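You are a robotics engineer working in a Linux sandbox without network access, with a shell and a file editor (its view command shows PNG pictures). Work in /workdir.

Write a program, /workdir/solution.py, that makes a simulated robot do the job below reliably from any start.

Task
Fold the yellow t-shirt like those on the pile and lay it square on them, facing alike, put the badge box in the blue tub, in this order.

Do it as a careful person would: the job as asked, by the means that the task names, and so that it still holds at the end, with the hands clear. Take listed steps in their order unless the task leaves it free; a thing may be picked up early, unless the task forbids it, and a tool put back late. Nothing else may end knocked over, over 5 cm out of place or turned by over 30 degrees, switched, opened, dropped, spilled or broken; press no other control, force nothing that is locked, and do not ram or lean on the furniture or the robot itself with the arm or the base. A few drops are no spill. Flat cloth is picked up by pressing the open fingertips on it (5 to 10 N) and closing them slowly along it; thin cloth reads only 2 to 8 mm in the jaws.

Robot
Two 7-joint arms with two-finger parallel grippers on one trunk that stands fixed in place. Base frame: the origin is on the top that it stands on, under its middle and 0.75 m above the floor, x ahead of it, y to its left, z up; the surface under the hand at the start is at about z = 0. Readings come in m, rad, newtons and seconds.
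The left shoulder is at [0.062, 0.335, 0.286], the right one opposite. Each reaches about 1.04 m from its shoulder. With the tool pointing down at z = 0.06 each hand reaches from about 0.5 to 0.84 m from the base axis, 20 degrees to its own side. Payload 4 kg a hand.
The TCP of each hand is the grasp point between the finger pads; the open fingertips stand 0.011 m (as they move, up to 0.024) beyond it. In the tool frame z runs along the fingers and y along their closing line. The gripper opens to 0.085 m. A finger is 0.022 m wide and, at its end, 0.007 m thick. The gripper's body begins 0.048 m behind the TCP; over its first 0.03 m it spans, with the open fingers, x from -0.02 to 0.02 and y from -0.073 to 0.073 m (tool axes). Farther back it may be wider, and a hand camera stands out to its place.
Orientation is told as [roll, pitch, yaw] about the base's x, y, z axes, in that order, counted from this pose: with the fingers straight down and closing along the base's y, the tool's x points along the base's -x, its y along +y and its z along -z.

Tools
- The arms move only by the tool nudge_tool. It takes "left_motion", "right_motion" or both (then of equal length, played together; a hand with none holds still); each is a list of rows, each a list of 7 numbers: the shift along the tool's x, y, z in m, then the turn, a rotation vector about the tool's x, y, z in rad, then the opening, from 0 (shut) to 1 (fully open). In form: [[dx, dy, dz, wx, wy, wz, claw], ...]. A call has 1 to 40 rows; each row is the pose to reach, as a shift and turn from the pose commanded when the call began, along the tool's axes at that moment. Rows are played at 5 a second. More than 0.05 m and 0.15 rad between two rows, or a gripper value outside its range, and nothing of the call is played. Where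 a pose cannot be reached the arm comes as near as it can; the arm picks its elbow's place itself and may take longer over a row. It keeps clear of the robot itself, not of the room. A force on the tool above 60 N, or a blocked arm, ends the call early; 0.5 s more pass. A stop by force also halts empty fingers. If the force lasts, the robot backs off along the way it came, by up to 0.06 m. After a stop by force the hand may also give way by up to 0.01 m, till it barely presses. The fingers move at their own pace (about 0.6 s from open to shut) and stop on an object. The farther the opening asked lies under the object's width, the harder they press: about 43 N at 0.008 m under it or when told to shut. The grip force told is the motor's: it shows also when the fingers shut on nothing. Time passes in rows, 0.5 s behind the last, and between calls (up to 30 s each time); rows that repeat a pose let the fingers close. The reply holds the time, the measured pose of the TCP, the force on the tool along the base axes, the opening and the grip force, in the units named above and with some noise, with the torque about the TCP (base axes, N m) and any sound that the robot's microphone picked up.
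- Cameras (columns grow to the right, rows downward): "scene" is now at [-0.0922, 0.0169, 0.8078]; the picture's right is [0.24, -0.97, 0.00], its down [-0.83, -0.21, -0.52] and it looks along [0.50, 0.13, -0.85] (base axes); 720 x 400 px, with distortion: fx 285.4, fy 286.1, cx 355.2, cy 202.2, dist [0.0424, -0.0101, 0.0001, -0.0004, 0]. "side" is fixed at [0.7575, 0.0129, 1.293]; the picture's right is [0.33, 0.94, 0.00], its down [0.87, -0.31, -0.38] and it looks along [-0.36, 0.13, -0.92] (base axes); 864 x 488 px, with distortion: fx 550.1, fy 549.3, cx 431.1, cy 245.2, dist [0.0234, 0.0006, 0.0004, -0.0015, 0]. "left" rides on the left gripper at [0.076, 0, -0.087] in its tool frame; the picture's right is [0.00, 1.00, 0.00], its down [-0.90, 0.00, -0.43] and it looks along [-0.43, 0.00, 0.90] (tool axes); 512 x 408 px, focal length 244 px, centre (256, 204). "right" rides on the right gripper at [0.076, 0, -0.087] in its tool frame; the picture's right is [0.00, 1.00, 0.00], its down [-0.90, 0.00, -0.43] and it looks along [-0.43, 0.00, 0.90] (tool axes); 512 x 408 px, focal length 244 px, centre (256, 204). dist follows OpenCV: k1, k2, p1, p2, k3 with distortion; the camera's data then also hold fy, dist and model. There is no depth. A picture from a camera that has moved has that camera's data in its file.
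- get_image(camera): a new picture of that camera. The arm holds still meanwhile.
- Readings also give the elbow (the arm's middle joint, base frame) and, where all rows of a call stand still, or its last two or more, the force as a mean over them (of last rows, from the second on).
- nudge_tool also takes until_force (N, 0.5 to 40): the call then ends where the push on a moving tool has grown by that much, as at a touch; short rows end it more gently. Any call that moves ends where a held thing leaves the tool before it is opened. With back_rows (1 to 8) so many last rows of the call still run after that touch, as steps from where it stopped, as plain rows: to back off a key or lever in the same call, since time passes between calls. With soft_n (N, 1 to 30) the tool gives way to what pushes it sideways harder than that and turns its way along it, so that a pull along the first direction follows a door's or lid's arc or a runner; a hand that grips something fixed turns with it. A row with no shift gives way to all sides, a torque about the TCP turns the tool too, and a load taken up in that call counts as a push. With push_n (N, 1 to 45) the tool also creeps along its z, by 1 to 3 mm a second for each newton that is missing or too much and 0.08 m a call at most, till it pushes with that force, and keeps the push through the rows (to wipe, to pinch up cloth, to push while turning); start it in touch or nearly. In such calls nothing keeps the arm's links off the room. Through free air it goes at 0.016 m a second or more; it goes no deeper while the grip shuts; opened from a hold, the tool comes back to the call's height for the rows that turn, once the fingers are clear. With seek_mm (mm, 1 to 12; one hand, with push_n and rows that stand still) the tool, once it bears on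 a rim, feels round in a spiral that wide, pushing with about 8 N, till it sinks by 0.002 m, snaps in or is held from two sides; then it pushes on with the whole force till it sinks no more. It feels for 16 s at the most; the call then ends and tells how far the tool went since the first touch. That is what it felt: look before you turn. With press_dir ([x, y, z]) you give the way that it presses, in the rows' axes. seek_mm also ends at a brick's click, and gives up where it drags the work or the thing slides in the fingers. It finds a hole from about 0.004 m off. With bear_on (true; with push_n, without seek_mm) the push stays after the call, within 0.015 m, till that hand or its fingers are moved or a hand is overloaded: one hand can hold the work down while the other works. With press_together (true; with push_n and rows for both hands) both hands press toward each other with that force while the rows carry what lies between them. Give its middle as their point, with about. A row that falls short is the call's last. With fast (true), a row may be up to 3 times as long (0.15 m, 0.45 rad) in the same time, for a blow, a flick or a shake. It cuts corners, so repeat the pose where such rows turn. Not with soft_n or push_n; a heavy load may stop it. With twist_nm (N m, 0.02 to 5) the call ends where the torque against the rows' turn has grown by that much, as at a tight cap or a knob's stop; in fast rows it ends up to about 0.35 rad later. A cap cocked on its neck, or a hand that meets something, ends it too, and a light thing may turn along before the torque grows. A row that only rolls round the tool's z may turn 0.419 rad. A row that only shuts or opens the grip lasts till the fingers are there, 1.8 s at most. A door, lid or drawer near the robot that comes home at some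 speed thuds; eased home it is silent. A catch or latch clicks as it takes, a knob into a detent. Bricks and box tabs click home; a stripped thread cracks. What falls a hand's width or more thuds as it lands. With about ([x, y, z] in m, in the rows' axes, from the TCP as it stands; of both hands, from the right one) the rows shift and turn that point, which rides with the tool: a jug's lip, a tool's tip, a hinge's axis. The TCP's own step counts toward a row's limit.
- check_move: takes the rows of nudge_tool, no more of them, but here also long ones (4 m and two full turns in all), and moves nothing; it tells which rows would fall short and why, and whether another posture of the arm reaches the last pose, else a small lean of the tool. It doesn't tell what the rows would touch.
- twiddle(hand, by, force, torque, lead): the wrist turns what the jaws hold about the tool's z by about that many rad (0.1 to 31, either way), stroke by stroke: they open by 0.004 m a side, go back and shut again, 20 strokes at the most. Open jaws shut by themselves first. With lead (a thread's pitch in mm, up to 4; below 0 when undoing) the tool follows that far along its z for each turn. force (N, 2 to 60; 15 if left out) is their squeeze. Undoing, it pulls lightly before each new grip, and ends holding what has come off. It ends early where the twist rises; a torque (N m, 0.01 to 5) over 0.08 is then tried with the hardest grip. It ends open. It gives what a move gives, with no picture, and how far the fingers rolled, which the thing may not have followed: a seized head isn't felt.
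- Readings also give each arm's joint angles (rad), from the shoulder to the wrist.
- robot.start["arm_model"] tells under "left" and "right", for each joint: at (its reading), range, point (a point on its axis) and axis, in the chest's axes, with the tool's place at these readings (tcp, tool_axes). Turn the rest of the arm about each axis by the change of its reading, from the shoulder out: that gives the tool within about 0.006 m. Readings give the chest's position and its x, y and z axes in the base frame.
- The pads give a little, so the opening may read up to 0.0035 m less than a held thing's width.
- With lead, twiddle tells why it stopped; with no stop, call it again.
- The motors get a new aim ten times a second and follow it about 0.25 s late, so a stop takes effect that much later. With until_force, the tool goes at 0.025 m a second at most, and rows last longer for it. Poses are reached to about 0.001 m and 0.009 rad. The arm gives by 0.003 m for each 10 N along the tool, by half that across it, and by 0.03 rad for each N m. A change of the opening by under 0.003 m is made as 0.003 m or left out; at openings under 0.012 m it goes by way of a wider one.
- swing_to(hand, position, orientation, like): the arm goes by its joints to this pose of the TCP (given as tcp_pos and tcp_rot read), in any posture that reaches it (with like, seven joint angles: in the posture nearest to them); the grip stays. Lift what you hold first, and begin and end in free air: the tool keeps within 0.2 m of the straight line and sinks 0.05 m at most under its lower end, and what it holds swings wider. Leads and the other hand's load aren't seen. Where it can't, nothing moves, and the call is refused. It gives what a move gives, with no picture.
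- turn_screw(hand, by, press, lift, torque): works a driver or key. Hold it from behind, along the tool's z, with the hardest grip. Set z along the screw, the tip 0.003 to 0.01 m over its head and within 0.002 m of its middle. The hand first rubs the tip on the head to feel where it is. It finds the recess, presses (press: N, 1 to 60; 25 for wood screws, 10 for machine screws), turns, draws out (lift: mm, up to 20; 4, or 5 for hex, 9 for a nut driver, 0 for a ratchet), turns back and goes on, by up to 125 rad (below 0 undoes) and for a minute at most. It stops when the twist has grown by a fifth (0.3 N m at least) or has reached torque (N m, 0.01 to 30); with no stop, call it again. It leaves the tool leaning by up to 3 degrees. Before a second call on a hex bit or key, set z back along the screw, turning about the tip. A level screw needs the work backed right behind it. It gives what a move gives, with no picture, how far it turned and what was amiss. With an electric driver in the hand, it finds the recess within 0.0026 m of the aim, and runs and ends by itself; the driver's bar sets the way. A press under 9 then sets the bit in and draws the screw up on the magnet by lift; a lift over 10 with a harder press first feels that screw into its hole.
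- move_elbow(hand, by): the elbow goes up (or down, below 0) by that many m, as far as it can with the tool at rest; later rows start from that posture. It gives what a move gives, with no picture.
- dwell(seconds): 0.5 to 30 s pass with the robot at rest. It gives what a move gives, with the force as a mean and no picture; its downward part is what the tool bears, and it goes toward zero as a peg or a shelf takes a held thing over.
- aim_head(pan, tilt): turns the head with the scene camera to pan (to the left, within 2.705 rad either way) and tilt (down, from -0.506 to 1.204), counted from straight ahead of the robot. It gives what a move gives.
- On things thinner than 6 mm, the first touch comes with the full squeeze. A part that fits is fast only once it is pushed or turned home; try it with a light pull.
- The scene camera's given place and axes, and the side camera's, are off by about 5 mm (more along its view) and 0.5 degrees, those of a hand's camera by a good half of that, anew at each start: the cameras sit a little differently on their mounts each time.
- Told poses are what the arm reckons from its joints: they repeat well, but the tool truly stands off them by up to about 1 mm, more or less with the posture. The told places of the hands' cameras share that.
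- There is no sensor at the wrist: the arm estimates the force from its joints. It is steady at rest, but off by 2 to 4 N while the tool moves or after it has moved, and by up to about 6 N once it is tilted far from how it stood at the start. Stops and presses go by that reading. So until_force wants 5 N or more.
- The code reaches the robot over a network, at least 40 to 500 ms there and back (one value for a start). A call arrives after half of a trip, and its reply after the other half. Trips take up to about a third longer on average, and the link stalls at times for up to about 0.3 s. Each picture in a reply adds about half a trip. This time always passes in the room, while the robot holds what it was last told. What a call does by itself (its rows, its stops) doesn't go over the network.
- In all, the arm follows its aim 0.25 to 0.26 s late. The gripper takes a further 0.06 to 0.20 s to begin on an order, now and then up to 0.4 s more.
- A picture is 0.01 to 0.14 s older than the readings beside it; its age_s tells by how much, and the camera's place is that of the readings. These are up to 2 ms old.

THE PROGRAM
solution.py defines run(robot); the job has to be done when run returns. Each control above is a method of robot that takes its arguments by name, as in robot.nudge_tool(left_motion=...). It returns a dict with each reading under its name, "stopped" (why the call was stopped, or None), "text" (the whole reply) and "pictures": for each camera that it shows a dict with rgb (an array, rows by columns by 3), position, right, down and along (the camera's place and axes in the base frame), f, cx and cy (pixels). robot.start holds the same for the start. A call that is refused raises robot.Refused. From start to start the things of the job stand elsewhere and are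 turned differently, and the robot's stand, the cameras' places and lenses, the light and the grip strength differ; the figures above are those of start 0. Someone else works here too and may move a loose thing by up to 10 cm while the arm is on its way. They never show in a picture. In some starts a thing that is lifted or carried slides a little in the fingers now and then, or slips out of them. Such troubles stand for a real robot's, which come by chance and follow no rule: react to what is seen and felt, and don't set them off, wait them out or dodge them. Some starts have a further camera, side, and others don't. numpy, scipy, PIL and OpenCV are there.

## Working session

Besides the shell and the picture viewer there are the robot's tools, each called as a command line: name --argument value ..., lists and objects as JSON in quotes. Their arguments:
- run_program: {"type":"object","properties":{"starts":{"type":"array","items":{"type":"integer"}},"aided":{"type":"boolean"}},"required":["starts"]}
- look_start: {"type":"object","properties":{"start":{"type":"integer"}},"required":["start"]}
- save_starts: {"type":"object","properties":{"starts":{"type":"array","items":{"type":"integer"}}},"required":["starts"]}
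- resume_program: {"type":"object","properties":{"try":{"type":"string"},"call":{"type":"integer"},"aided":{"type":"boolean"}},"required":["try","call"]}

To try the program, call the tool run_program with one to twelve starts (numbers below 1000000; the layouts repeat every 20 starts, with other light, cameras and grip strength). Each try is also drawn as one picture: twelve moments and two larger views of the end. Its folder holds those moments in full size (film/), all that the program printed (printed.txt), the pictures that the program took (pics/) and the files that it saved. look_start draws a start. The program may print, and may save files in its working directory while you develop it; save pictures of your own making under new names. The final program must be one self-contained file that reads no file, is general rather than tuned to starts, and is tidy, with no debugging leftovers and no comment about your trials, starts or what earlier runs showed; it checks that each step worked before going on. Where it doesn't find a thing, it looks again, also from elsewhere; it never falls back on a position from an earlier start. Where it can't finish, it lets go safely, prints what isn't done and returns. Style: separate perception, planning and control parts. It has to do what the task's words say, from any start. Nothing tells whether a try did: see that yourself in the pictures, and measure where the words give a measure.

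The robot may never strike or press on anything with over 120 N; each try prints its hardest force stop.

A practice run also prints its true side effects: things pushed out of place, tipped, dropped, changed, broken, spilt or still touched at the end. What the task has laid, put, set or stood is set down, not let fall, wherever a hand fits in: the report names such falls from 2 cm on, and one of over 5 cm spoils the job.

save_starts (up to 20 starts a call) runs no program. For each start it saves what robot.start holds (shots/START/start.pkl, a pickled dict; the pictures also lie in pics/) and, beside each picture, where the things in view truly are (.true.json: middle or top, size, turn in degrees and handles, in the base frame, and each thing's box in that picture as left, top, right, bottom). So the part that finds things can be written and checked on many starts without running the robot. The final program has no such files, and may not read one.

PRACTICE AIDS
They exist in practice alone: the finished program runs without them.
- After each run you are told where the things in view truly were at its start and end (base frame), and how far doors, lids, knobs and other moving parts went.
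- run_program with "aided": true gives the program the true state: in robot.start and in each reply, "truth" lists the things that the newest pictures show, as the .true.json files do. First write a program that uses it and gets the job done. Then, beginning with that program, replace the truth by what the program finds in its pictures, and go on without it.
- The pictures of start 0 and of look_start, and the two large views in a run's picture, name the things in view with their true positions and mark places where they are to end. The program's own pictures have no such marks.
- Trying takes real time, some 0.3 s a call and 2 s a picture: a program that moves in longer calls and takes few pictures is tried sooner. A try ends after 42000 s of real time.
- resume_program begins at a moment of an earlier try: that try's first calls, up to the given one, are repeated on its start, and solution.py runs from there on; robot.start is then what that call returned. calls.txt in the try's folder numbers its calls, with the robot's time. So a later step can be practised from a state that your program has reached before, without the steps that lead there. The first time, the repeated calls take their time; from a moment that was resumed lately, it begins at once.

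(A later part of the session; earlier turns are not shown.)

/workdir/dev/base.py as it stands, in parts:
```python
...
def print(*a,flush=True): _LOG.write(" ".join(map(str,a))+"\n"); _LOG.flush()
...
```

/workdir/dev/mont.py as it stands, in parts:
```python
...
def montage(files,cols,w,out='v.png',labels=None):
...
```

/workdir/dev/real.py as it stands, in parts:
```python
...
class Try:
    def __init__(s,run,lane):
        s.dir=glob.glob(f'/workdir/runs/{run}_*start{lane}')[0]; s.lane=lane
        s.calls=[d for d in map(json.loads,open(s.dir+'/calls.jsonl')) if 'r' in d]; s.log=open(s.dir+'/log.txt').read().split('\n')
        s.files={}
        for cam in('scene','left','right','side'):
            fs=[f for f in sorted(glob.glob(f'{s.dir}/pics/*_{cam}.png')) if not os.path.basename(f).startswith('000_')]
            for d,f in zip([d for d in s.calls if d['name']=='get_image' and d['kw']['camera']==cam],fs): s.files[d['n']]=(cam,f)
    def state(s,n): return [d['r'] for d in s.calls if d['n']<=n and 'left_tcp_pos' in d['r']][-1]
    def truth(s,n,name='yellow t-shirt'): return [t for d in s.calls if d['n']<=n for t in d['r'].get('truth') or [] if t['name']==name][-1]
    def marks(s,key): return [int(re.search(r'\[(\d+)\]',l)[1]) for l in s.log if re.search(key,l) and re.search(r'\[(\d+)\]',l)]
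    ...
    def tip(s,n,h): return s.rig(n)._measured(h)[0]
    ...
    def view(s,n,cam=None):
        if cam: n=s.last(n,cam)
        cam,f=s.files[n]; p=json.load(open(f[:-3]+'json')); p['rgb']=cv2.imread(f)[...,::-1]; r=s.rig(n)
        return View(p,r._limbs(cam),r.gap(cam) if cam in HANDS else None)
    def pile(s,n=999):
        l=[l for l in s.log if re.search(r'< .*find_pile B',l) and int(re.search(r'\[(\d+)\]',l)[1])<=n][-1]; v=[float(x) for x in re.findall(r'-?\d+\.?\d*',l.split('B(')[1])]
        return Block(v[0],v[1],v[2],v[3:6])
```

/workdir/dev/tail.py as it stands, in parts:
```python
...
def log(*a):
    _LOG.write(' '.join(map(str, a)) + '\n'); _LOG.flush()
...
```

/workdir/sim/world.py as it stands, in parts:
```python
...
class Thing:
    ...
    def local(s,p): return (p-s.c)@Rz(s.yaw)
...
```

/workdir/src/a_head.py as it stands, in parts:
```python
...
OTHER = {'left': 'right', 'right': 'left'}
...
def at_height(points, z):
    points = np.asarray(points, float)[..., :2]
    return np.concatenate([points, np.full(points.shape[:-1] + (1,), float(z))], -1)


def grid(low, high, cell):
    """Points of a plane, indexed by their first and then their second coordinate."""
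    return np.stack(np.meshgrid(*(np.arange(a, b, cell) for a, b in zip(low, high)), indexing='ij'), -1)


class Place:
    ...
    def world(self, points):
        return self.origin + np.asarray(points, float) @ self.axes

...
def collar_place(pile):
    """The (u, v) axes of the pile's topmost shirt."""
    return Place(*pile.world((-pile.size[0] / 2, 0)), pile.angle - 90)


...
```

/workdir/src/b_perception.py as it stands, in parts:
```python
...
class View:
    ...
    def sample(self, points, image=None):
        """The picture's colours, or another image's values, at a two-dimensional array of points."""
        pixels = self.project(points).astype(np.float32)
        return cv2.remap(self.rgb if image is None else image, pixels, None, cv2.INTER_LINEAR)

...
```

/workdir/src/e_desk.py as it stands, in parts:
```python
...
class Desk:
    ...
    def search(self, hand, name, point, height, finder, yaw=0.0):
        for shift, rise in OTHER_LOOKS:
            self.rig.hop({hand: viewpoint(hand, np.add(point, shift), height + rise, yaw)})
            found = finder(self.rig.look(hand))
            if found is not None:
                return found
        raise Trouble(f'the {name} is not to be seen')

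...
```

View /workdir/sim/v.png

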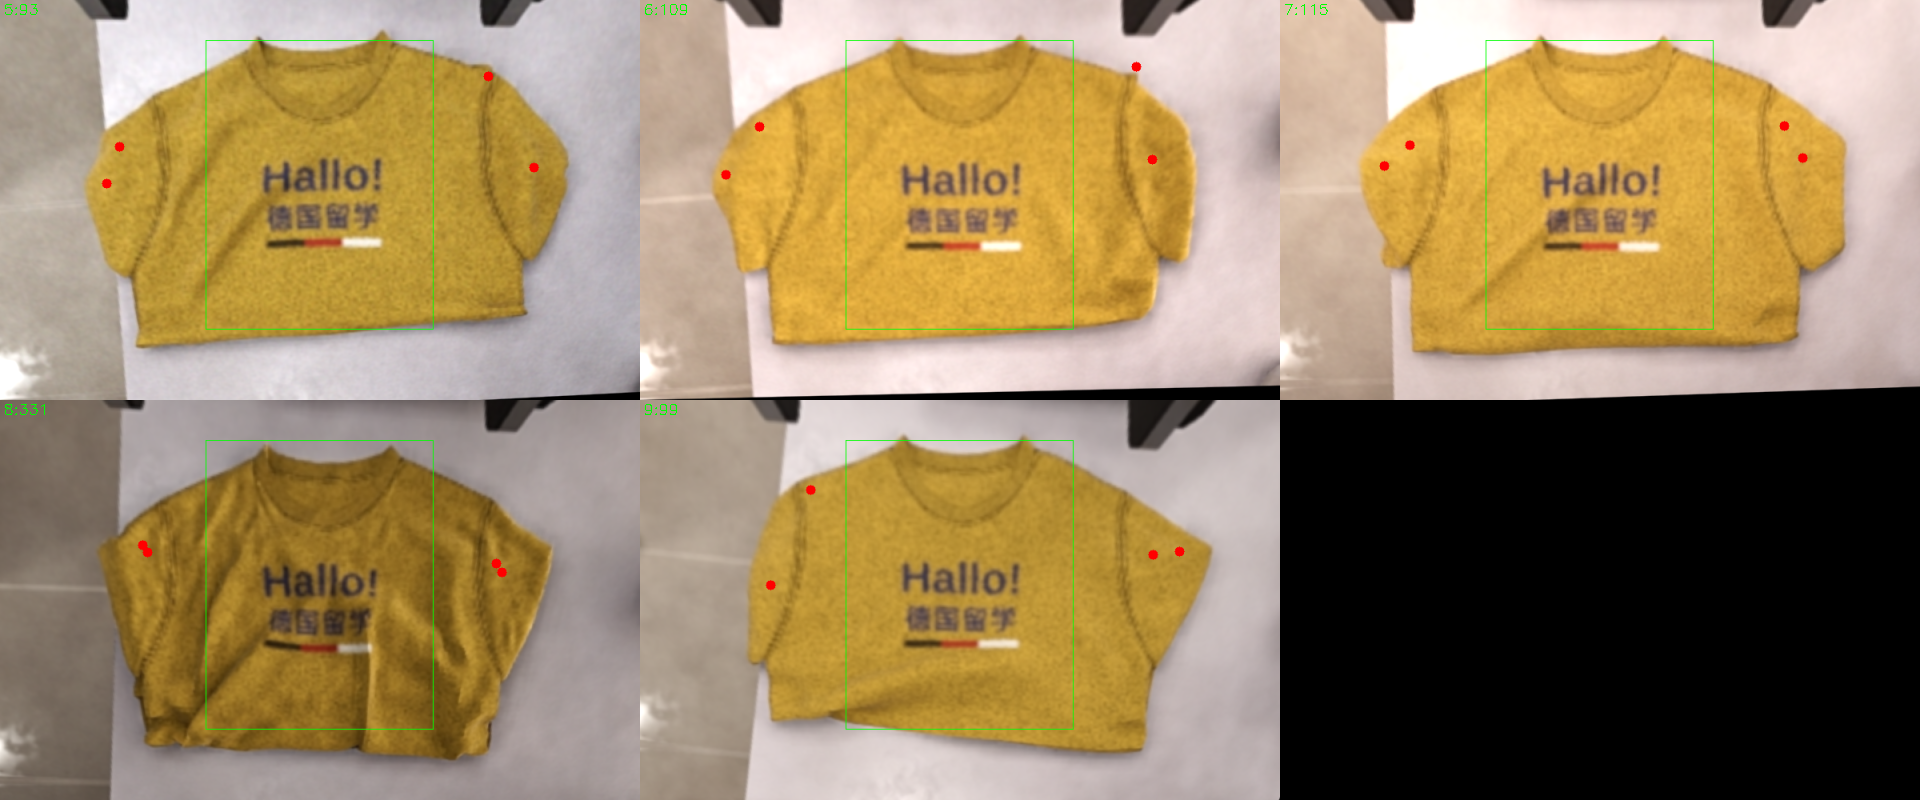

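```bash
cd /workdir && cat > /tmp/sz.py <<'E'
import sys; sys.path.insert(0,'/workdir/dev')
from real import *
for run,lanes in (('012',(12,13,14,15,16)),('013',(17,18,19,2,3)),('014',(5,6,7,8,9))):
  for lane in lanes:
    T=Try(run,lane)
    names=set(t['name'] for d in T.calls for t in d['r'].get('truth') or [])
    if lane==12: print(names); print([ (k,T.truth(20,k)) for k in names if 'pile' in k or 'board' in k or 'fold' in k])
    for n in (T.marks(r'SQUARE \[') or T.marks(r'< .*lies_square')):
        t=T.truth(n); pile=T.pile(n); cp=collar_place(pile)
        fm=[l for l in T.log if 'fold_misfits' in l and int(re.search(r'\[(\d+)\]',l)[1])<n][-1].split('fold_misfits')[1]
        print(run,lane,n,'pile',pile.size,'misfit',fm,'corners',cp.local(np.array(t['corners'])).ravel(),'neck',cp.local(np.array(t['neck'])),t['top_z'],t['lies_open'])
print(t)
E
python3 /tmp/sz.py
```

```text
{'folded yellow t-shirt', 'white lead', 'red plug', 'green plug', 'yellow t-shirt', 'yellow lead', 'certificate pouch', 'shirt basket', 'helper tray', 'grey lead', 'yellow plug', 'blue plug', 'shirt board', 'white plug', 'lead tray', 'fair tub', 'grey plug', 'green lead', 'badge box', 'blue lead', 'blue tub'}
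[('folded yellow t-shirt', {'name': 'folded yellow t-shirt', 'centre': [0.37, 0.728, 0.015], 'size': [0.286, 0.372, 0.02], 'yaw': 89.0, 'tilt': 0, 'foot_top_z': [0.002, 0.028]}), ('shirt board', {'name': 'shirt board', 'centre': [0.377, 0.73, 0.003], 'size': [0.32, 0.39, 0.006], 'yaw': 90.0, 'tilt': 0, 'foot_top_z': [0.0, 0.006]})]
012 12 113 pile [0.364 0.289 0.045] misfit  [-0.017 -0.014] corners [-0.124  0.336 -0.125  0.008  0.139  0.034  0.126  0.355] neck [-0.002  0.004] 0.103 0.3
012 13 117 pile [0.363 0.289 0.045] misfit  [-0.015 -0.011] corners [-0.104  0.42  -0.108  0.009  0.145  0.045  0.126  0.347] neck [0.004 0.006] 0.117 0.29
012 14 111 pile [0.359 0.284 0.044] misfit  [-0.022 -0.01 ] corners [-0.109  0.334 -0.136  0.021  0.147  0.041  0.131  0.353] neck [0.005 0.013] 0.093 0.27
012 15 113 pile [0.361 0.285 0.044] misfit  [-0.02  -0.004] corners [-0.127  0.329 -0.145  0.024  0.145  0.043  0.13   0.358] neck [0.    0.014] 0.094 0.27
012 16 119 pile [0.362 0.287 0.043] misfit  [-0.01  -0.007] corners [-0.079  0.37  -0.105 -0.001  0.145  0.038  0.124  0.357] neck [0.006 0.004] 0.097 0.26
013 17 129 pile [0.364 0.287 0.043] misfit  [0.007 0.017] corners [-0.105  0.372 -0.13   0.034  0.119  0.044  0.132  0.382] neck [-0.012  0.03 ] 0.102 0.26
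013 17 150 pile [0.364 0.287 0.043] misfit  [0.007 0.017] corners [-0.105  0.374 -0.126  0.03   0.119  0.044  0.132  0.382] neck [-0.014  0.03 ] 0.102 0.26
013 18 115 pile [0.366 0.289 0.044] misfit  [0.013 0.012] corners [-0.118  0.357 -0.096  0.015  0.142  0.051  0.133  0.377] neck [-0.017  0.033] 0.094 0.27
013 18 213 pile [0.364 0.29  0.044] misfit  [0.014 0.011] corners [-0.115  0.381 -0.148  0.03   0.141  0.044  0.14   0.37 ] neck [-0.014  0.02 ] 0.092 0.29
013 19 123 pile [0.365 0.29  0.043] misfit  [0.003 0.01 ] corners [-0.084  0.369 -0.152  0.05   0.141  0.043  0.141  0.374] neck [-0.017  0.029] 0.112 0.28
013 19 283 pile [0.365 0.289 0.043] misfit  [0.003 0.019] corners [-0.105  0.37  -0.142  0.074  0.14   0.076  0.129  0.394] neck [-0.012  0.053] 0.096 0.27
013 2 119 pile [0.366 0.288 0.044] misfit  [0.001 0.01 ] corners [-0.104  0.371 -0.112  0.038  0.135  0.055  0.127  0.373] neck [-0.032  0.038] 0.09 0.26
013 2 213 pile [0.367 0.29  0.044] misfit  [0.001 0.005] corners [-0.126  0.342 -0.144  0.036  0.139  0.057  0.138  0.38 ] neck [-0.007  0.029] 0.091 0.28
013 3 133 pile [0.364 0.287 0.043] misfit  [0.014 0.003] corners [-0.077  0.383 -0.13   0.04   0.138  0.059  0.127  0.374] neck [-0.007  0.031] 0.108 0.26
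013 3 227 pile [0.364 0.287 0.043] misfit  [0.011 0.014] corners [-0.105  0.38  -0.121  0.034  0.128  0.048  0.134  0.371] neck [-0.022  0.087] 0.097 0.26
014 5 115 pile [0.359 0.283 0.042] misfit  [-0.004  0.014] corners [-0.124  0.357 -0.134  0.041  0.137  0.052  0.128  0.378] neck [-0.016  0.037] 0.093 0.26
014 6 131 pile [0.365 0.288 0.045] misfit  [-0.004  0.011] corners [-0.137  0.36  -0.142  0.025  0.14   0.035  0.134  0.372] neck [-0.006  0.014] 0.083 0.29
014 7 137 pile [0.367 0.291 0.043] misfit  [0.013 0.024] corners [-0.084  0.386 -0.139  0.053  0.124  0.083  0.123  0.39 ] neck [-0.033  0.107] 0.108 0.24
014 8 353 pile [0.37  0.294 0.043] misfit  [0.023 0.013] corners [-0.133  0.397 -0.125  0.071  0.134  0.075  0.132  0.374] neck [-0.035  0.11 ] 0.105 0.26
014 9 121 pile [0.364 0.288 0.044] misfit  [ 0.019 -0.011] corners [-0.093  0.39  -0.122  0.022  0.139  0.036  0.124  0.356] neck [-0.001  0.014] 0.094 0.29
{'name': 'yellow t-shirt', 'centre': [0.397, 0.409, 0.06], 'corners': [[0.581, 0.501, 0.083], [0.213, 0.53, 0.062], [0.227, 0.269, 0.069], [0.547, 0.284, 0.06]], 'top_z': 0.094, 'own_corners': [[0.253, 0.321, 0.058], [0.343, 0.357, 0.055], [0.339, 0.364, 0.046], [0.334, 0.462, 0.06]], 'lies_open': 0.29, 'neck': [0.205, 0.409, 0.047]}
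```

```bash
cd /workdir && cat dev/an9.py && python3 dev/an9.py 014 5,6,7,8,9; grep -A12 -m1 "shows_print" runs/014_start6/log.txt | cut -c1-220
```

```text
"""an9.py RUN lanes: table mosaics at the neck and hem surveys"""
import sys; sys.path.insert(0,'/workdir/dev')
from real import *
ims=[];labs=[]
def mosaic(views,pile):
    P=at_height(grid(*TABLE,CELL),.004); col=np.zeros(P.shape,np.float32); co=np.full(P.shape[:2],np.inf)
    for v in views:
        d=np.linalg.norm(P-v.position,axis=-1)*(1 if v.on_hand else 10); b=v.sees(P)&(d<co); col[b]=v.sample(P)[b]; co[b]=d[b]
    return np.ascontiguousarray(np.uint8(np.clip(col*1.2,0,255))[...,::-1])
for lane in map(int,sys.argv[2].split(',')):
    T=Try(sys.argv[1],lane)
    for l in T.log:
        if re.search(r'< .*(shoulder_spots|seam_spots)',l):
            n=int(re.search(r'\[(\d+)\]',l)[1]); im=mosaic([T.view(n,c) for c in('left','right','scene')],None)
            for p in np.array([float(x) for x in re.findall(r'-?\d+\.?\d*',l.split('spots')[1])]).reshape(-1,2): cv2.circle(im,tuple(np.rint((p-TABLE[0])/CELL).astype(int)[::-1].tolist()),4,(0,0,255),-1)
            ims.append(np.ascontiguousarray(im[::-1,::-1][:,130:620])); labs.append(f'{lane}:{n}')
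mont.montage(ims,4,450,labels=labs)
< [82] t=147.2 shows_print False
   [83] nudge_tool 18 {'fast': True} t=151.9 dt=4.7 real=67 17:39 
        l [0.157 0.227 0.033] F[ 1.  -1.5  1.2] w=0.0036 g=27.1 q[ 0.9  0.7  0.2  2.4 -0.1  0.6  0.9]
        r [ 0.151 -0.139  0.036] F[-1.1  2.6  3.4] w=0.0036 g=30.5 q[ 0.9  0.6 -0.3  2.3  0.3  0.5  0.1]
   stance [ 0.15   0.045  0.015 90.   ] 0.379
   [84] nudge_tool 5  t=154.0 dt=2.1 real=27 17:40 
        l [0.196 0.186 0.127] F[-1.4 -0.9 -0.9] w=0.0384 g=0.0 q[ 1.   0.5  0.2  2.1 -0.1  1.1  0.9]
        r [ 0.165 -0.112  0.141] F[-2.4  0.7 -2.1] w=0.0389 g=0.0 q[ 0.8  0.3 -0.4  2.1  0.1  1.   0.3]
< [84] t=154.0 spread 0.000
   [85] get_image  {'camera': 'side'} t=154.0 dt=0.0 real=2 17:40 
> [85] fold_in_half
   [86] nudge_tool 12 {'fast': True} t=157.2 dt=3.2 real=9 17:40 
        l [0.432 0.34  0.442] F[-1.1 -1.4  0. ] w=0.0851 g=0.1 q[ 0.7  0.2  1.   1.3 -0.2  1.8 -1.4]
```

View /workdir/sim/v.png

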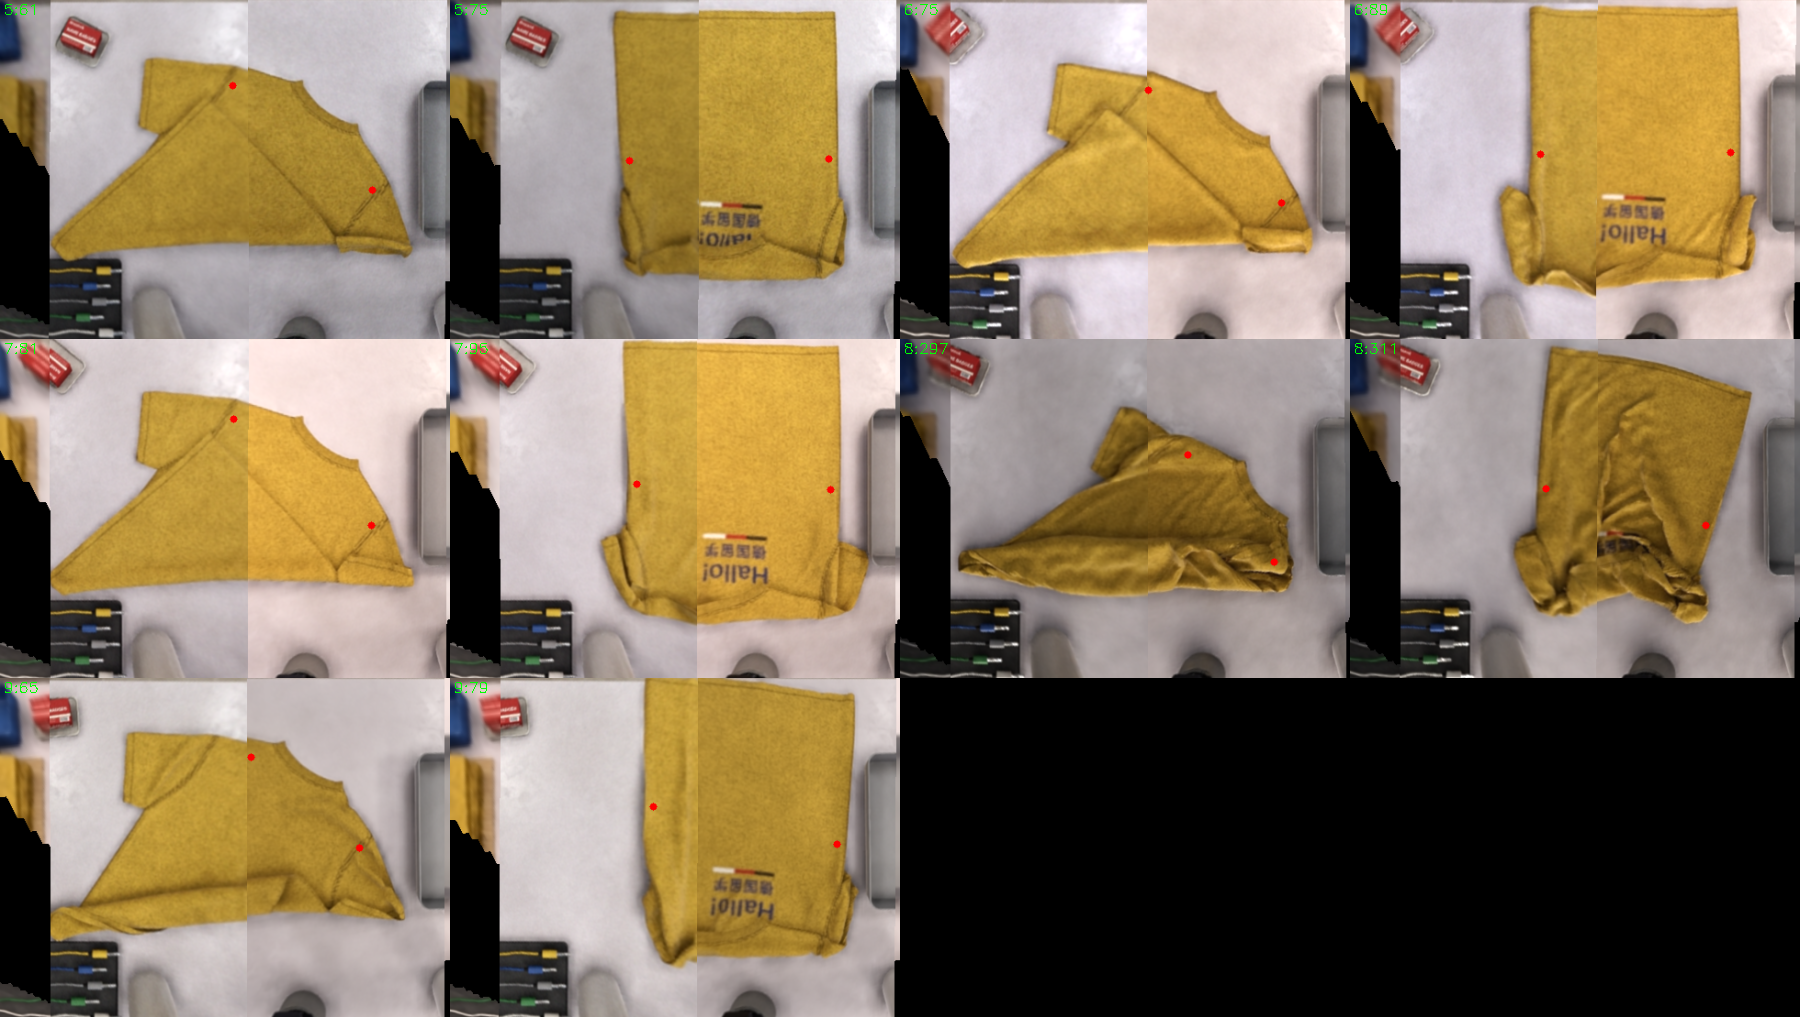

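```bash
cd /workdir && python3 dev/pick.py 014@8 4 480 '> .*next_step#0:right' '> .*next_step#1:right' '> .*next_step#2:right' '> .*next_step#3:right' '> .*next_step#4:right' '> .*next_step#5:right' '> .*next_step#6:right' '> .*next_step#7:right'
```

```text
(no output)
```

View /workdir/sim/v.png

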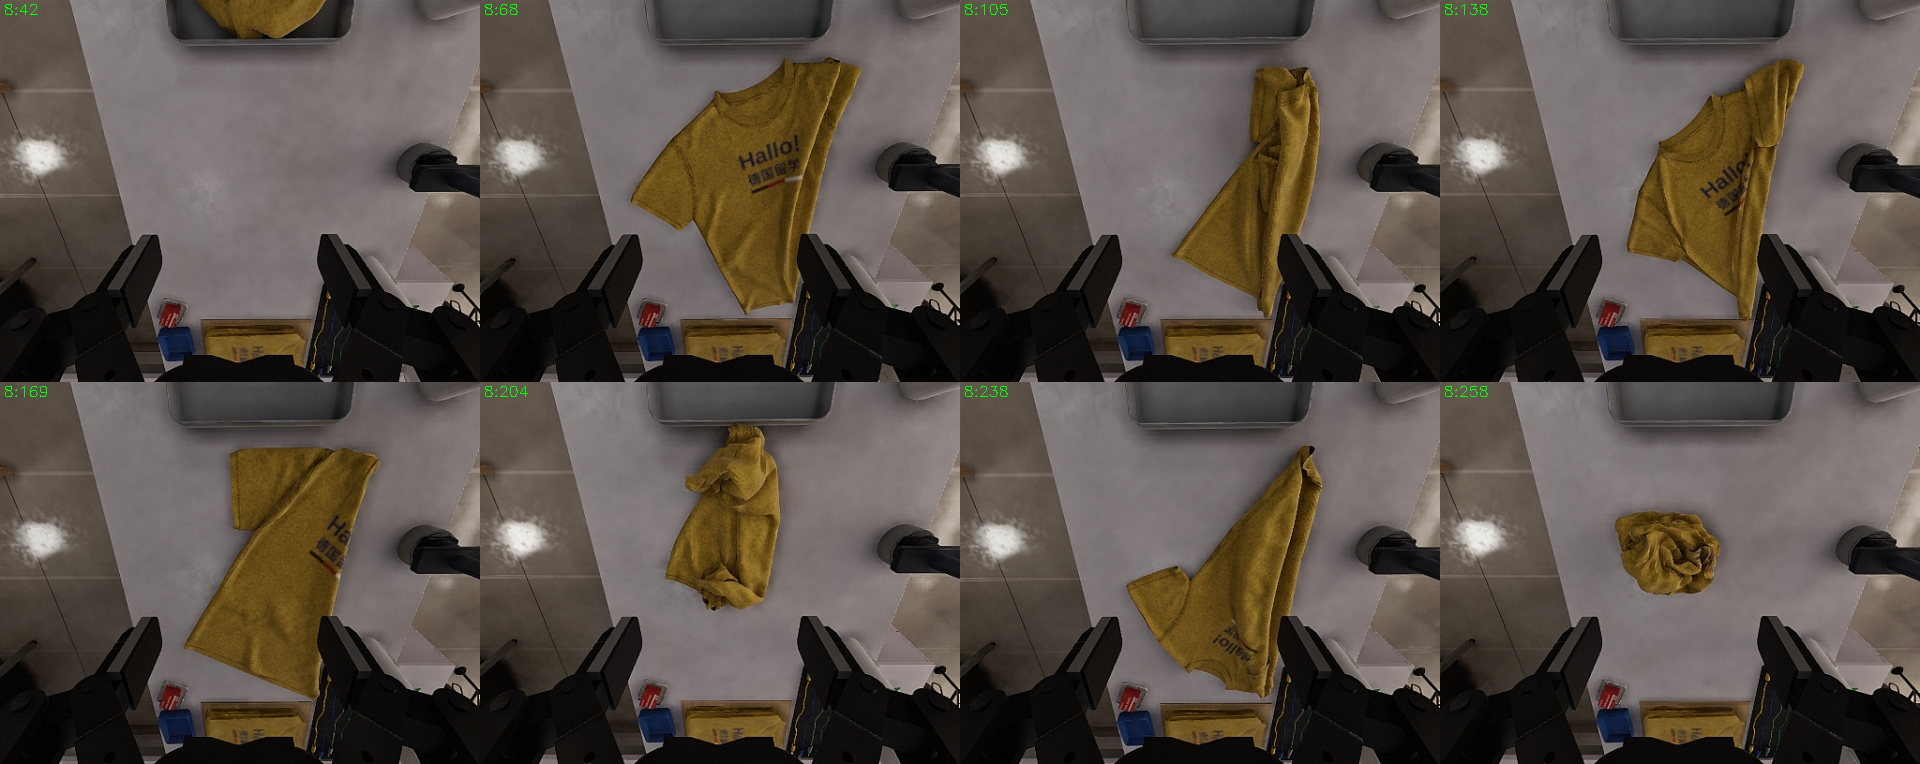

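```bash
cd /workdir && cat > /tmp/post.py <<'E'
import sys; sys.path.insert(0,'/workdir/dev')
from real import *
for run,lanes in (('013',(17,18,19,2,3)),('014',(5,6,7,8,9))):
  for lane in lanes:
    T=Try(run,lane)
    for n in T.marks(r'> .*find_tip'):
        s=T.state(n); h='left' if s['left_width']>0.05 else 'right'; o=OTHER[h]
        print(run,lane,n,h[0],T.tip(n,h).round(2),np.round(s[h+'_joint angles'],1),'| holder',np.round(s[o+'_joint angles'],1))
E
python3 /tmp/post.py | awk 'NR%2==1 || /014 8/' | cut -c1-150; grep -n "PRINT\|TROUBLE\|REFUSED" runs/014_start8/log.txt | cut -c1-200
```

```text
013 17 47 l [0.51 0.28 0.35] [ 1.8 -0.9  2.1  2.  -1.   1.  -0.7] | holder [-0.3  0.3 -0.7  0.6 -0.3  1.1  0.4]
013 18 35 l [0.52 0.28 0.35] [-0.6  0.6  0.1  2.  -1.4  1.7 -0.5] | holder [-0.2  0.3 -0.6  0.6 -0.4  1.1  0.4]
013 18 135 l [0.51 0.28 0.35] [-0.6  0.6  0.1  2.  -1.4  1.8 -0.5] | holder [-0.2  0.2 -0.5  0.6 -0.8  0.8  0.6]
013 19 47 l [0.52 0.28 0.35] [ 1.6 -1.3  1.6  2.  -0.4  0.6 -1.3] | holder [-0.3  0.2 -0.7  0.6 -0.4  1.1  0.4]
013 19 143 l [0.51 0.28 0.35] [-0.7  0.6  0.   2.  -1.4  1.7 -0.5] | holder [-0.3  0.3 -0.6  0.6 -0.7  0.8  0.6]
013 19 172 r [ 0.52 -0.28  0.35] [-0.4  0.7  0.5  2.  -1.4  1.9 -0.5] | holder [ 0.2  0.2  0.2  0.6 -0.9  1.2  0.6]
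013 19 205 l [0.52 0.28 0.35] [ 1.7 -1.1  1.9  2.  -0.8  0.8 -0.9] | holder [ 0.1  0.2  0.1  0.6 -1.   0.9  0.7]
013 2 35 l [0.51 0.28 0.35] [-0.6  0.6  0.1  2.  -1.4  1.7 -0.5] | holder [-0.3  0.3 -0.7  0.6 -0.4  1.1  0.4]
013 2 139 l [0.51 0.28 0.35] [-0.6  0.6  0.2  2.  -1.4  1.8 -0.5] | holder [-0.2  0.2 -0.5  0.6 -0.8  0.8  0.6]
013 3 47 l [0.52 0.28 0.35] [ 1.7 -0.9  2.1  2.  -1.   1.  -0.8] | holder [-0.3  0.2 -0.6  0.6 -0.5  1.1  0.4]
013 3 64 r [ 0.53 -0.07  0.22] [-0.4  1.  -0.4  2.2 -1.8  1.3  0.1] | holder [ 2.6 -0.3  2.1  0.6 -0.5  0.8  0.5]
013 3 160 r [ 0.53 -0.08  0.25] [-0.4  0.9 -0.4  2.2 -1.8  1.3  0. ] | holder [ 0.1  0.2  0.1  0.6 -1.1  0.9  0.7]
014 5 44 r [ 0.53 -0.07  0.26] [-0.4  0.9 -0.4  2.2 -1.8  1.3 -0. ] | holder [ 0.1  0.2  0.1  0.6 -1.1  0.9  0.7]
014 6 56 r [ 0.53 -0.07  0.26] [-0.4  0.9 -0.4  2.2 -1.8  1.3  0. ] | holder [ 2.5 -0.4  1.5  0.6  0.2  0.8  0.3]
014 7 56 r [ 0.53 -0.07  0.26] [-0.5  0.9 -0.4  2.2 -1.8  1.2  0. ] | holder [ 0.2  0.2  0.2  0.6 -1.1  0.9  0.7]
014 8 47 l [0.52 0.28 0.35] [-0.6  0.6  0.1  2.  -1.4  1.7 -0.5] | holder [-0.2  0.2 -0.6  0.6 -0.5  1.1  0.5]
014 8 56 r [ 0.53 -0.08  0.26] [-0.3  0.8 -0.2  2.2 -1.8  1.4 -0. ] | holder [ 0.1  0.2  0.1  0.6 -1.   0.9  0.7]
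014 8 78 l [0.52 0.28 0.35] [ 1.8 -0.9  2.1  2.  -1.   1.  -0.8] | holder [-0.1  0.2 -0.3  0.6 -0.9  0.9  0.6]
014 8 85 r [ 0.53 -0.07  0.26] [-0.4  0.9 -0.3  2.2 -1.8  1.3  0. ] | holder [ 2.6 -0.3  2.   0.6 -0.4  0.8  0.5]
014 8 91 r [ 0.53 -0.07  0.27] [-0.4  0.8 -0.3  2.2 -1.8  1.3 -0. ] | holder [ 2.6 -0.3  2.   0.6 -0.4  0.8  0.5]
014 8 113 r [ 0.52 -0.28  0.35] [ 1.7 -1.1  1.9  2.  -0.8  0.9 -0.9] | holder [ 2.5 -0.3  1.8  0.6  0.   1.1  0.3]
014 8 122 l [0.53 0.07 0.26] [ 2.2 -1.3  2.1  2.3 -1.8  0.6  0.3] | holder [ 2.5 -0.4  1.6  0.6  0.1  0.8  0.3]
014 8 148 l [0.51 0.28 0.35] [ 1.7 -1.   2.   2.  -0.9  0.9 -0.8] | holder [ 0.1  0.2  0.1  0.6 -1.1  0.9  0.7]
014 8 155 r [ 0.53 -0.07  0.26] [-0.2  0.8 -0.1  2.2 -1.9  1.5 -0. ] | holder [ 2.6 -0.3  2.   0.6 -0.4  0.8  0.5]
014 8 177 r [ 0.52 -0.28  0.35] [ 1.6 -1.3  1.7  2.  -0.5  0.7 -1.2] | holder [ 0.6  0.2  0.9  0.7 -1.2  1.3  0.6]
014 8 184 l [0.53 0.07 0.26] [ 0.2  0.9  0.5  2.3 -1.9  1.9 -0.2] | holder [ 2.5 -0.4  1.4  0.6  0.5  0.8  0.2]
014 8 215 l [0.52 0.28 0.35] [ 1.6 -1.4  1.5  2.  -0.2  0.6 -1.5] | holder [-0.2  0.2 -0.4  0.6 -0.5  1.1  0.5]
014 8 224 r [ 0.53 -0.07  0.26] [-0.4  0.9 -0.3  2.2 -1.8  1.3  0. ] | holder [ 2.6 -0.5  1.2  0.6  0.8  0.8  0.1]
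014 8 263 l [0.51 0.28 0.35] [ 1.6 -1.4  1.6  2.  -0.3  0.6 -1.4] | holder [-0.1  0.2 -0.4  0.6 -0.6  1.1  0.5]
014 8 270 r [ 0.53 -0.07  0.26] [-0.3  0.8 -0.2  2.2 -1.8  1.4 -0. ] | holder [ 2.6 -0.5  1.2  0.6  0.6  0.8  0.1]
014 8 280 r [ 0.53 -0.07  0.26] [-0.3  0.8 -0.2  2.2 -1.8  1.4 -0. ] | holder [ 2.6 -0.5  1.2  0.6  0.6  0.8  0.1]
014 9 35 l [0.51 0.28 0.35] [-0.6  0.6  0.1  2.  -1.4  1.8 -0.5] | holder [-0.2  0.3 -0.6  0.6 -0.4  1.1  0.4]
014 9 52 r [ 0.53 -0.07  0.22] [-0.5  1.  -0.5  2.2 -1.8  1.2  0.1] | holder [ 0.1  0.2  0.1  0.6 -1.1  0.9  0.7]
342:   REFUSED swing_to it found no way there; nothing moved
343:PRINT Trying again: the robot refused a move (it found no way there; nothing moved).
344:   REFUSED swing_to it found no way there; nothing moved
345:PRINT Trying again: the robot refused a move (it found no way there; nothing moved).
512:< [193] t=418.3 lay_doubled TROUBLE the hands did not get to their place with the shirt
513:PRINT Trying again: the hands did not get to their place with the shirt.
653:< [247] t=543.8 hang_up TROUBLE an arm did not get to its place
654:< [247] t=543.8 lay_doubled TROUBLE an arm did not get to its place
655:PRINT Trying again: an arm did not get to its place.
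```

```bash
cd /workdir && mkdir -p keep && cp -r runs/014_* keep/ && du -sh keep && ls runs/013_start17 runs/013_start17/pics 2>/dev/null | head; python3 dev/pick.py 014 5 384 'SQUARE \[-1:left' 'SQUARE \[+0:left' 'SQUARE \[+1:left' 'SQUARE \[+0:side:250,60,750,460' 'SQUARE \[+0:scene:100,80,420,330'
```

```text
195M	keep
runs/013_start17:
calls.jsonl
calls.txt
film.png
ink.npy
log.txt
m043_neck.png
m043_print.png
m075_neck.png
m075_print.png
```

View /workdir/sim/v.png

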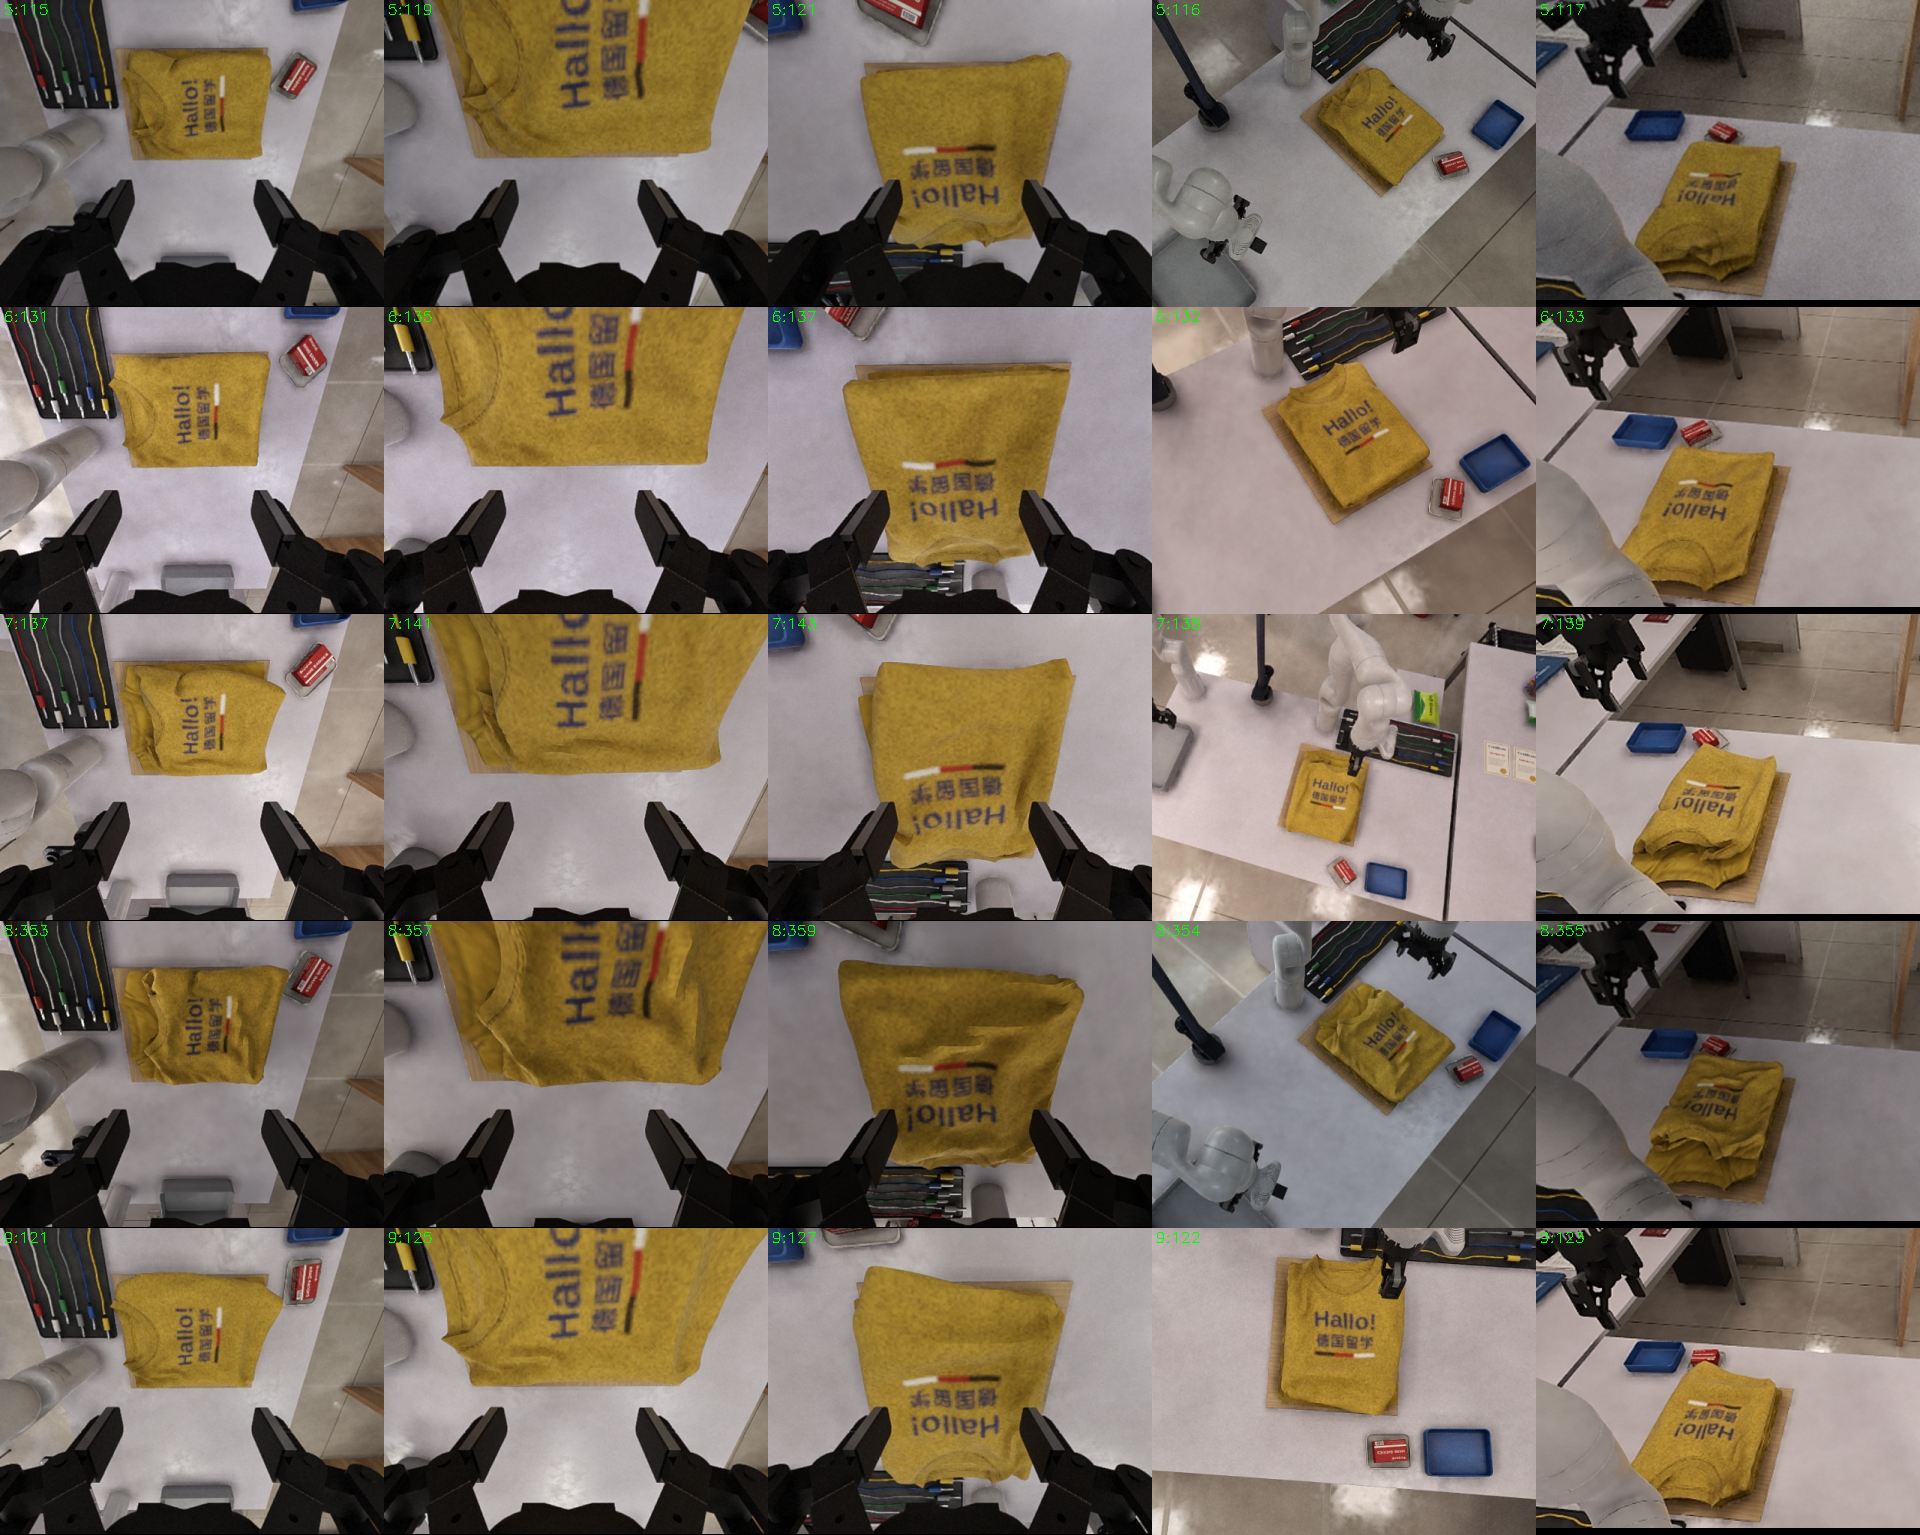

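```bash
cd /workdir && sed -i "s#s.dir=glob.glob(f'/workdir/runs/{run}_\*start{lane}')\[0\]#s.dir=(glob.glob(f'/workdir/keep/{run}_*start{lane}') or glob.glob(f'/workdir/runs/{run}_*start{lane}'))[0]#" dev/real.py && cat > dev/st1.py <<'E'
import sys; sys.path.insert(0,'/workdir/dev')
from real import *
import time
def relief(views, points, heights, cell):
    def grain(view, z):
        shade = np.log(view.sample(at_height(points, z)).sum(-1) + 10)
        fine = cv2.GaussianBlur(shade, (0, 0), 0.8) - cv2.GaussianBlur(shade, (0, 0), 3)
        return fine / np.sqrt(cv2.GaussianBlur(fine ** 2, (0, 0), 3) + 1e-6)
    match = np.array([cv2.GaussianBlur(grain(views[0], z) * grain(views[1], z), (0, 0), 3) for z in heights])
    return heights[match.argmax(0)], match.max(0)
ims=[];labs=[]
for lane in (5,6,7,8,9):
    T=Try('014',lane); n=T.marks(r'SQUARE \[')[0]; pile=T.pile(n); ls=sorted(k for k,(c,f) in T.files.items() if c=='left' and k>=n)
    for a,b in ((1,2),(0,1)):
        vs=[T.view(ls[a]),T.view(ls[b])]; print(lane,vs[0].position,vs[1].position)
        pts=collar_place(pile).world(grid((-.2,-.05),(.2,.43),.002)); t=time.time()
        h,m=relief(vs,pts,np.arange(0,.125,.002),.002)
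        ims.append(np.ascontiguousarray(np.hstack([cv2.applyColorMap(np.uint8(h/.125*255),cv2.COLORMAP_JET).transpose(1,0,2),np.dstack([np.uint8(np.clip(m,0,1)*255).T]*3),np.uint8(vs[0].sample(at_height(pts,.06))[...,::-1].transpose(1,0,2))]))); labs.append(f'{lane}')
mont.montage(ims,2,900,labels=labs)
E
python3 dev/st1.py
```

```text
5 [0.379 0.386 0.31 ] [0.566 0.401 0.309]
5 [0.378 0.507 0.529] [0.379 0.386 0.31 ]
6 [0.374 0.396 0.31 ] [0.561 0.41  0.311]
6 [0.373 0.515 0.53 ] [0.374 0.396 0.31 ]
7 [0.38  0.395 0.311] [0.566 0.409 0.311]
7 [0.38  0.516 0.531] [0.38  0.395 0.311]
8 [0.379 0.386 0.31 ] [0.566 0.4   0.31 ]
8 [0.379 0.506 0.531] [0.379 0.386 0.31 ]
9 [0.373 0.395 0.31 ] [0.559 0.407 0.311]
9 [0.373 0.515 0.53 ] [0.373 0.395 0.31 ]
```

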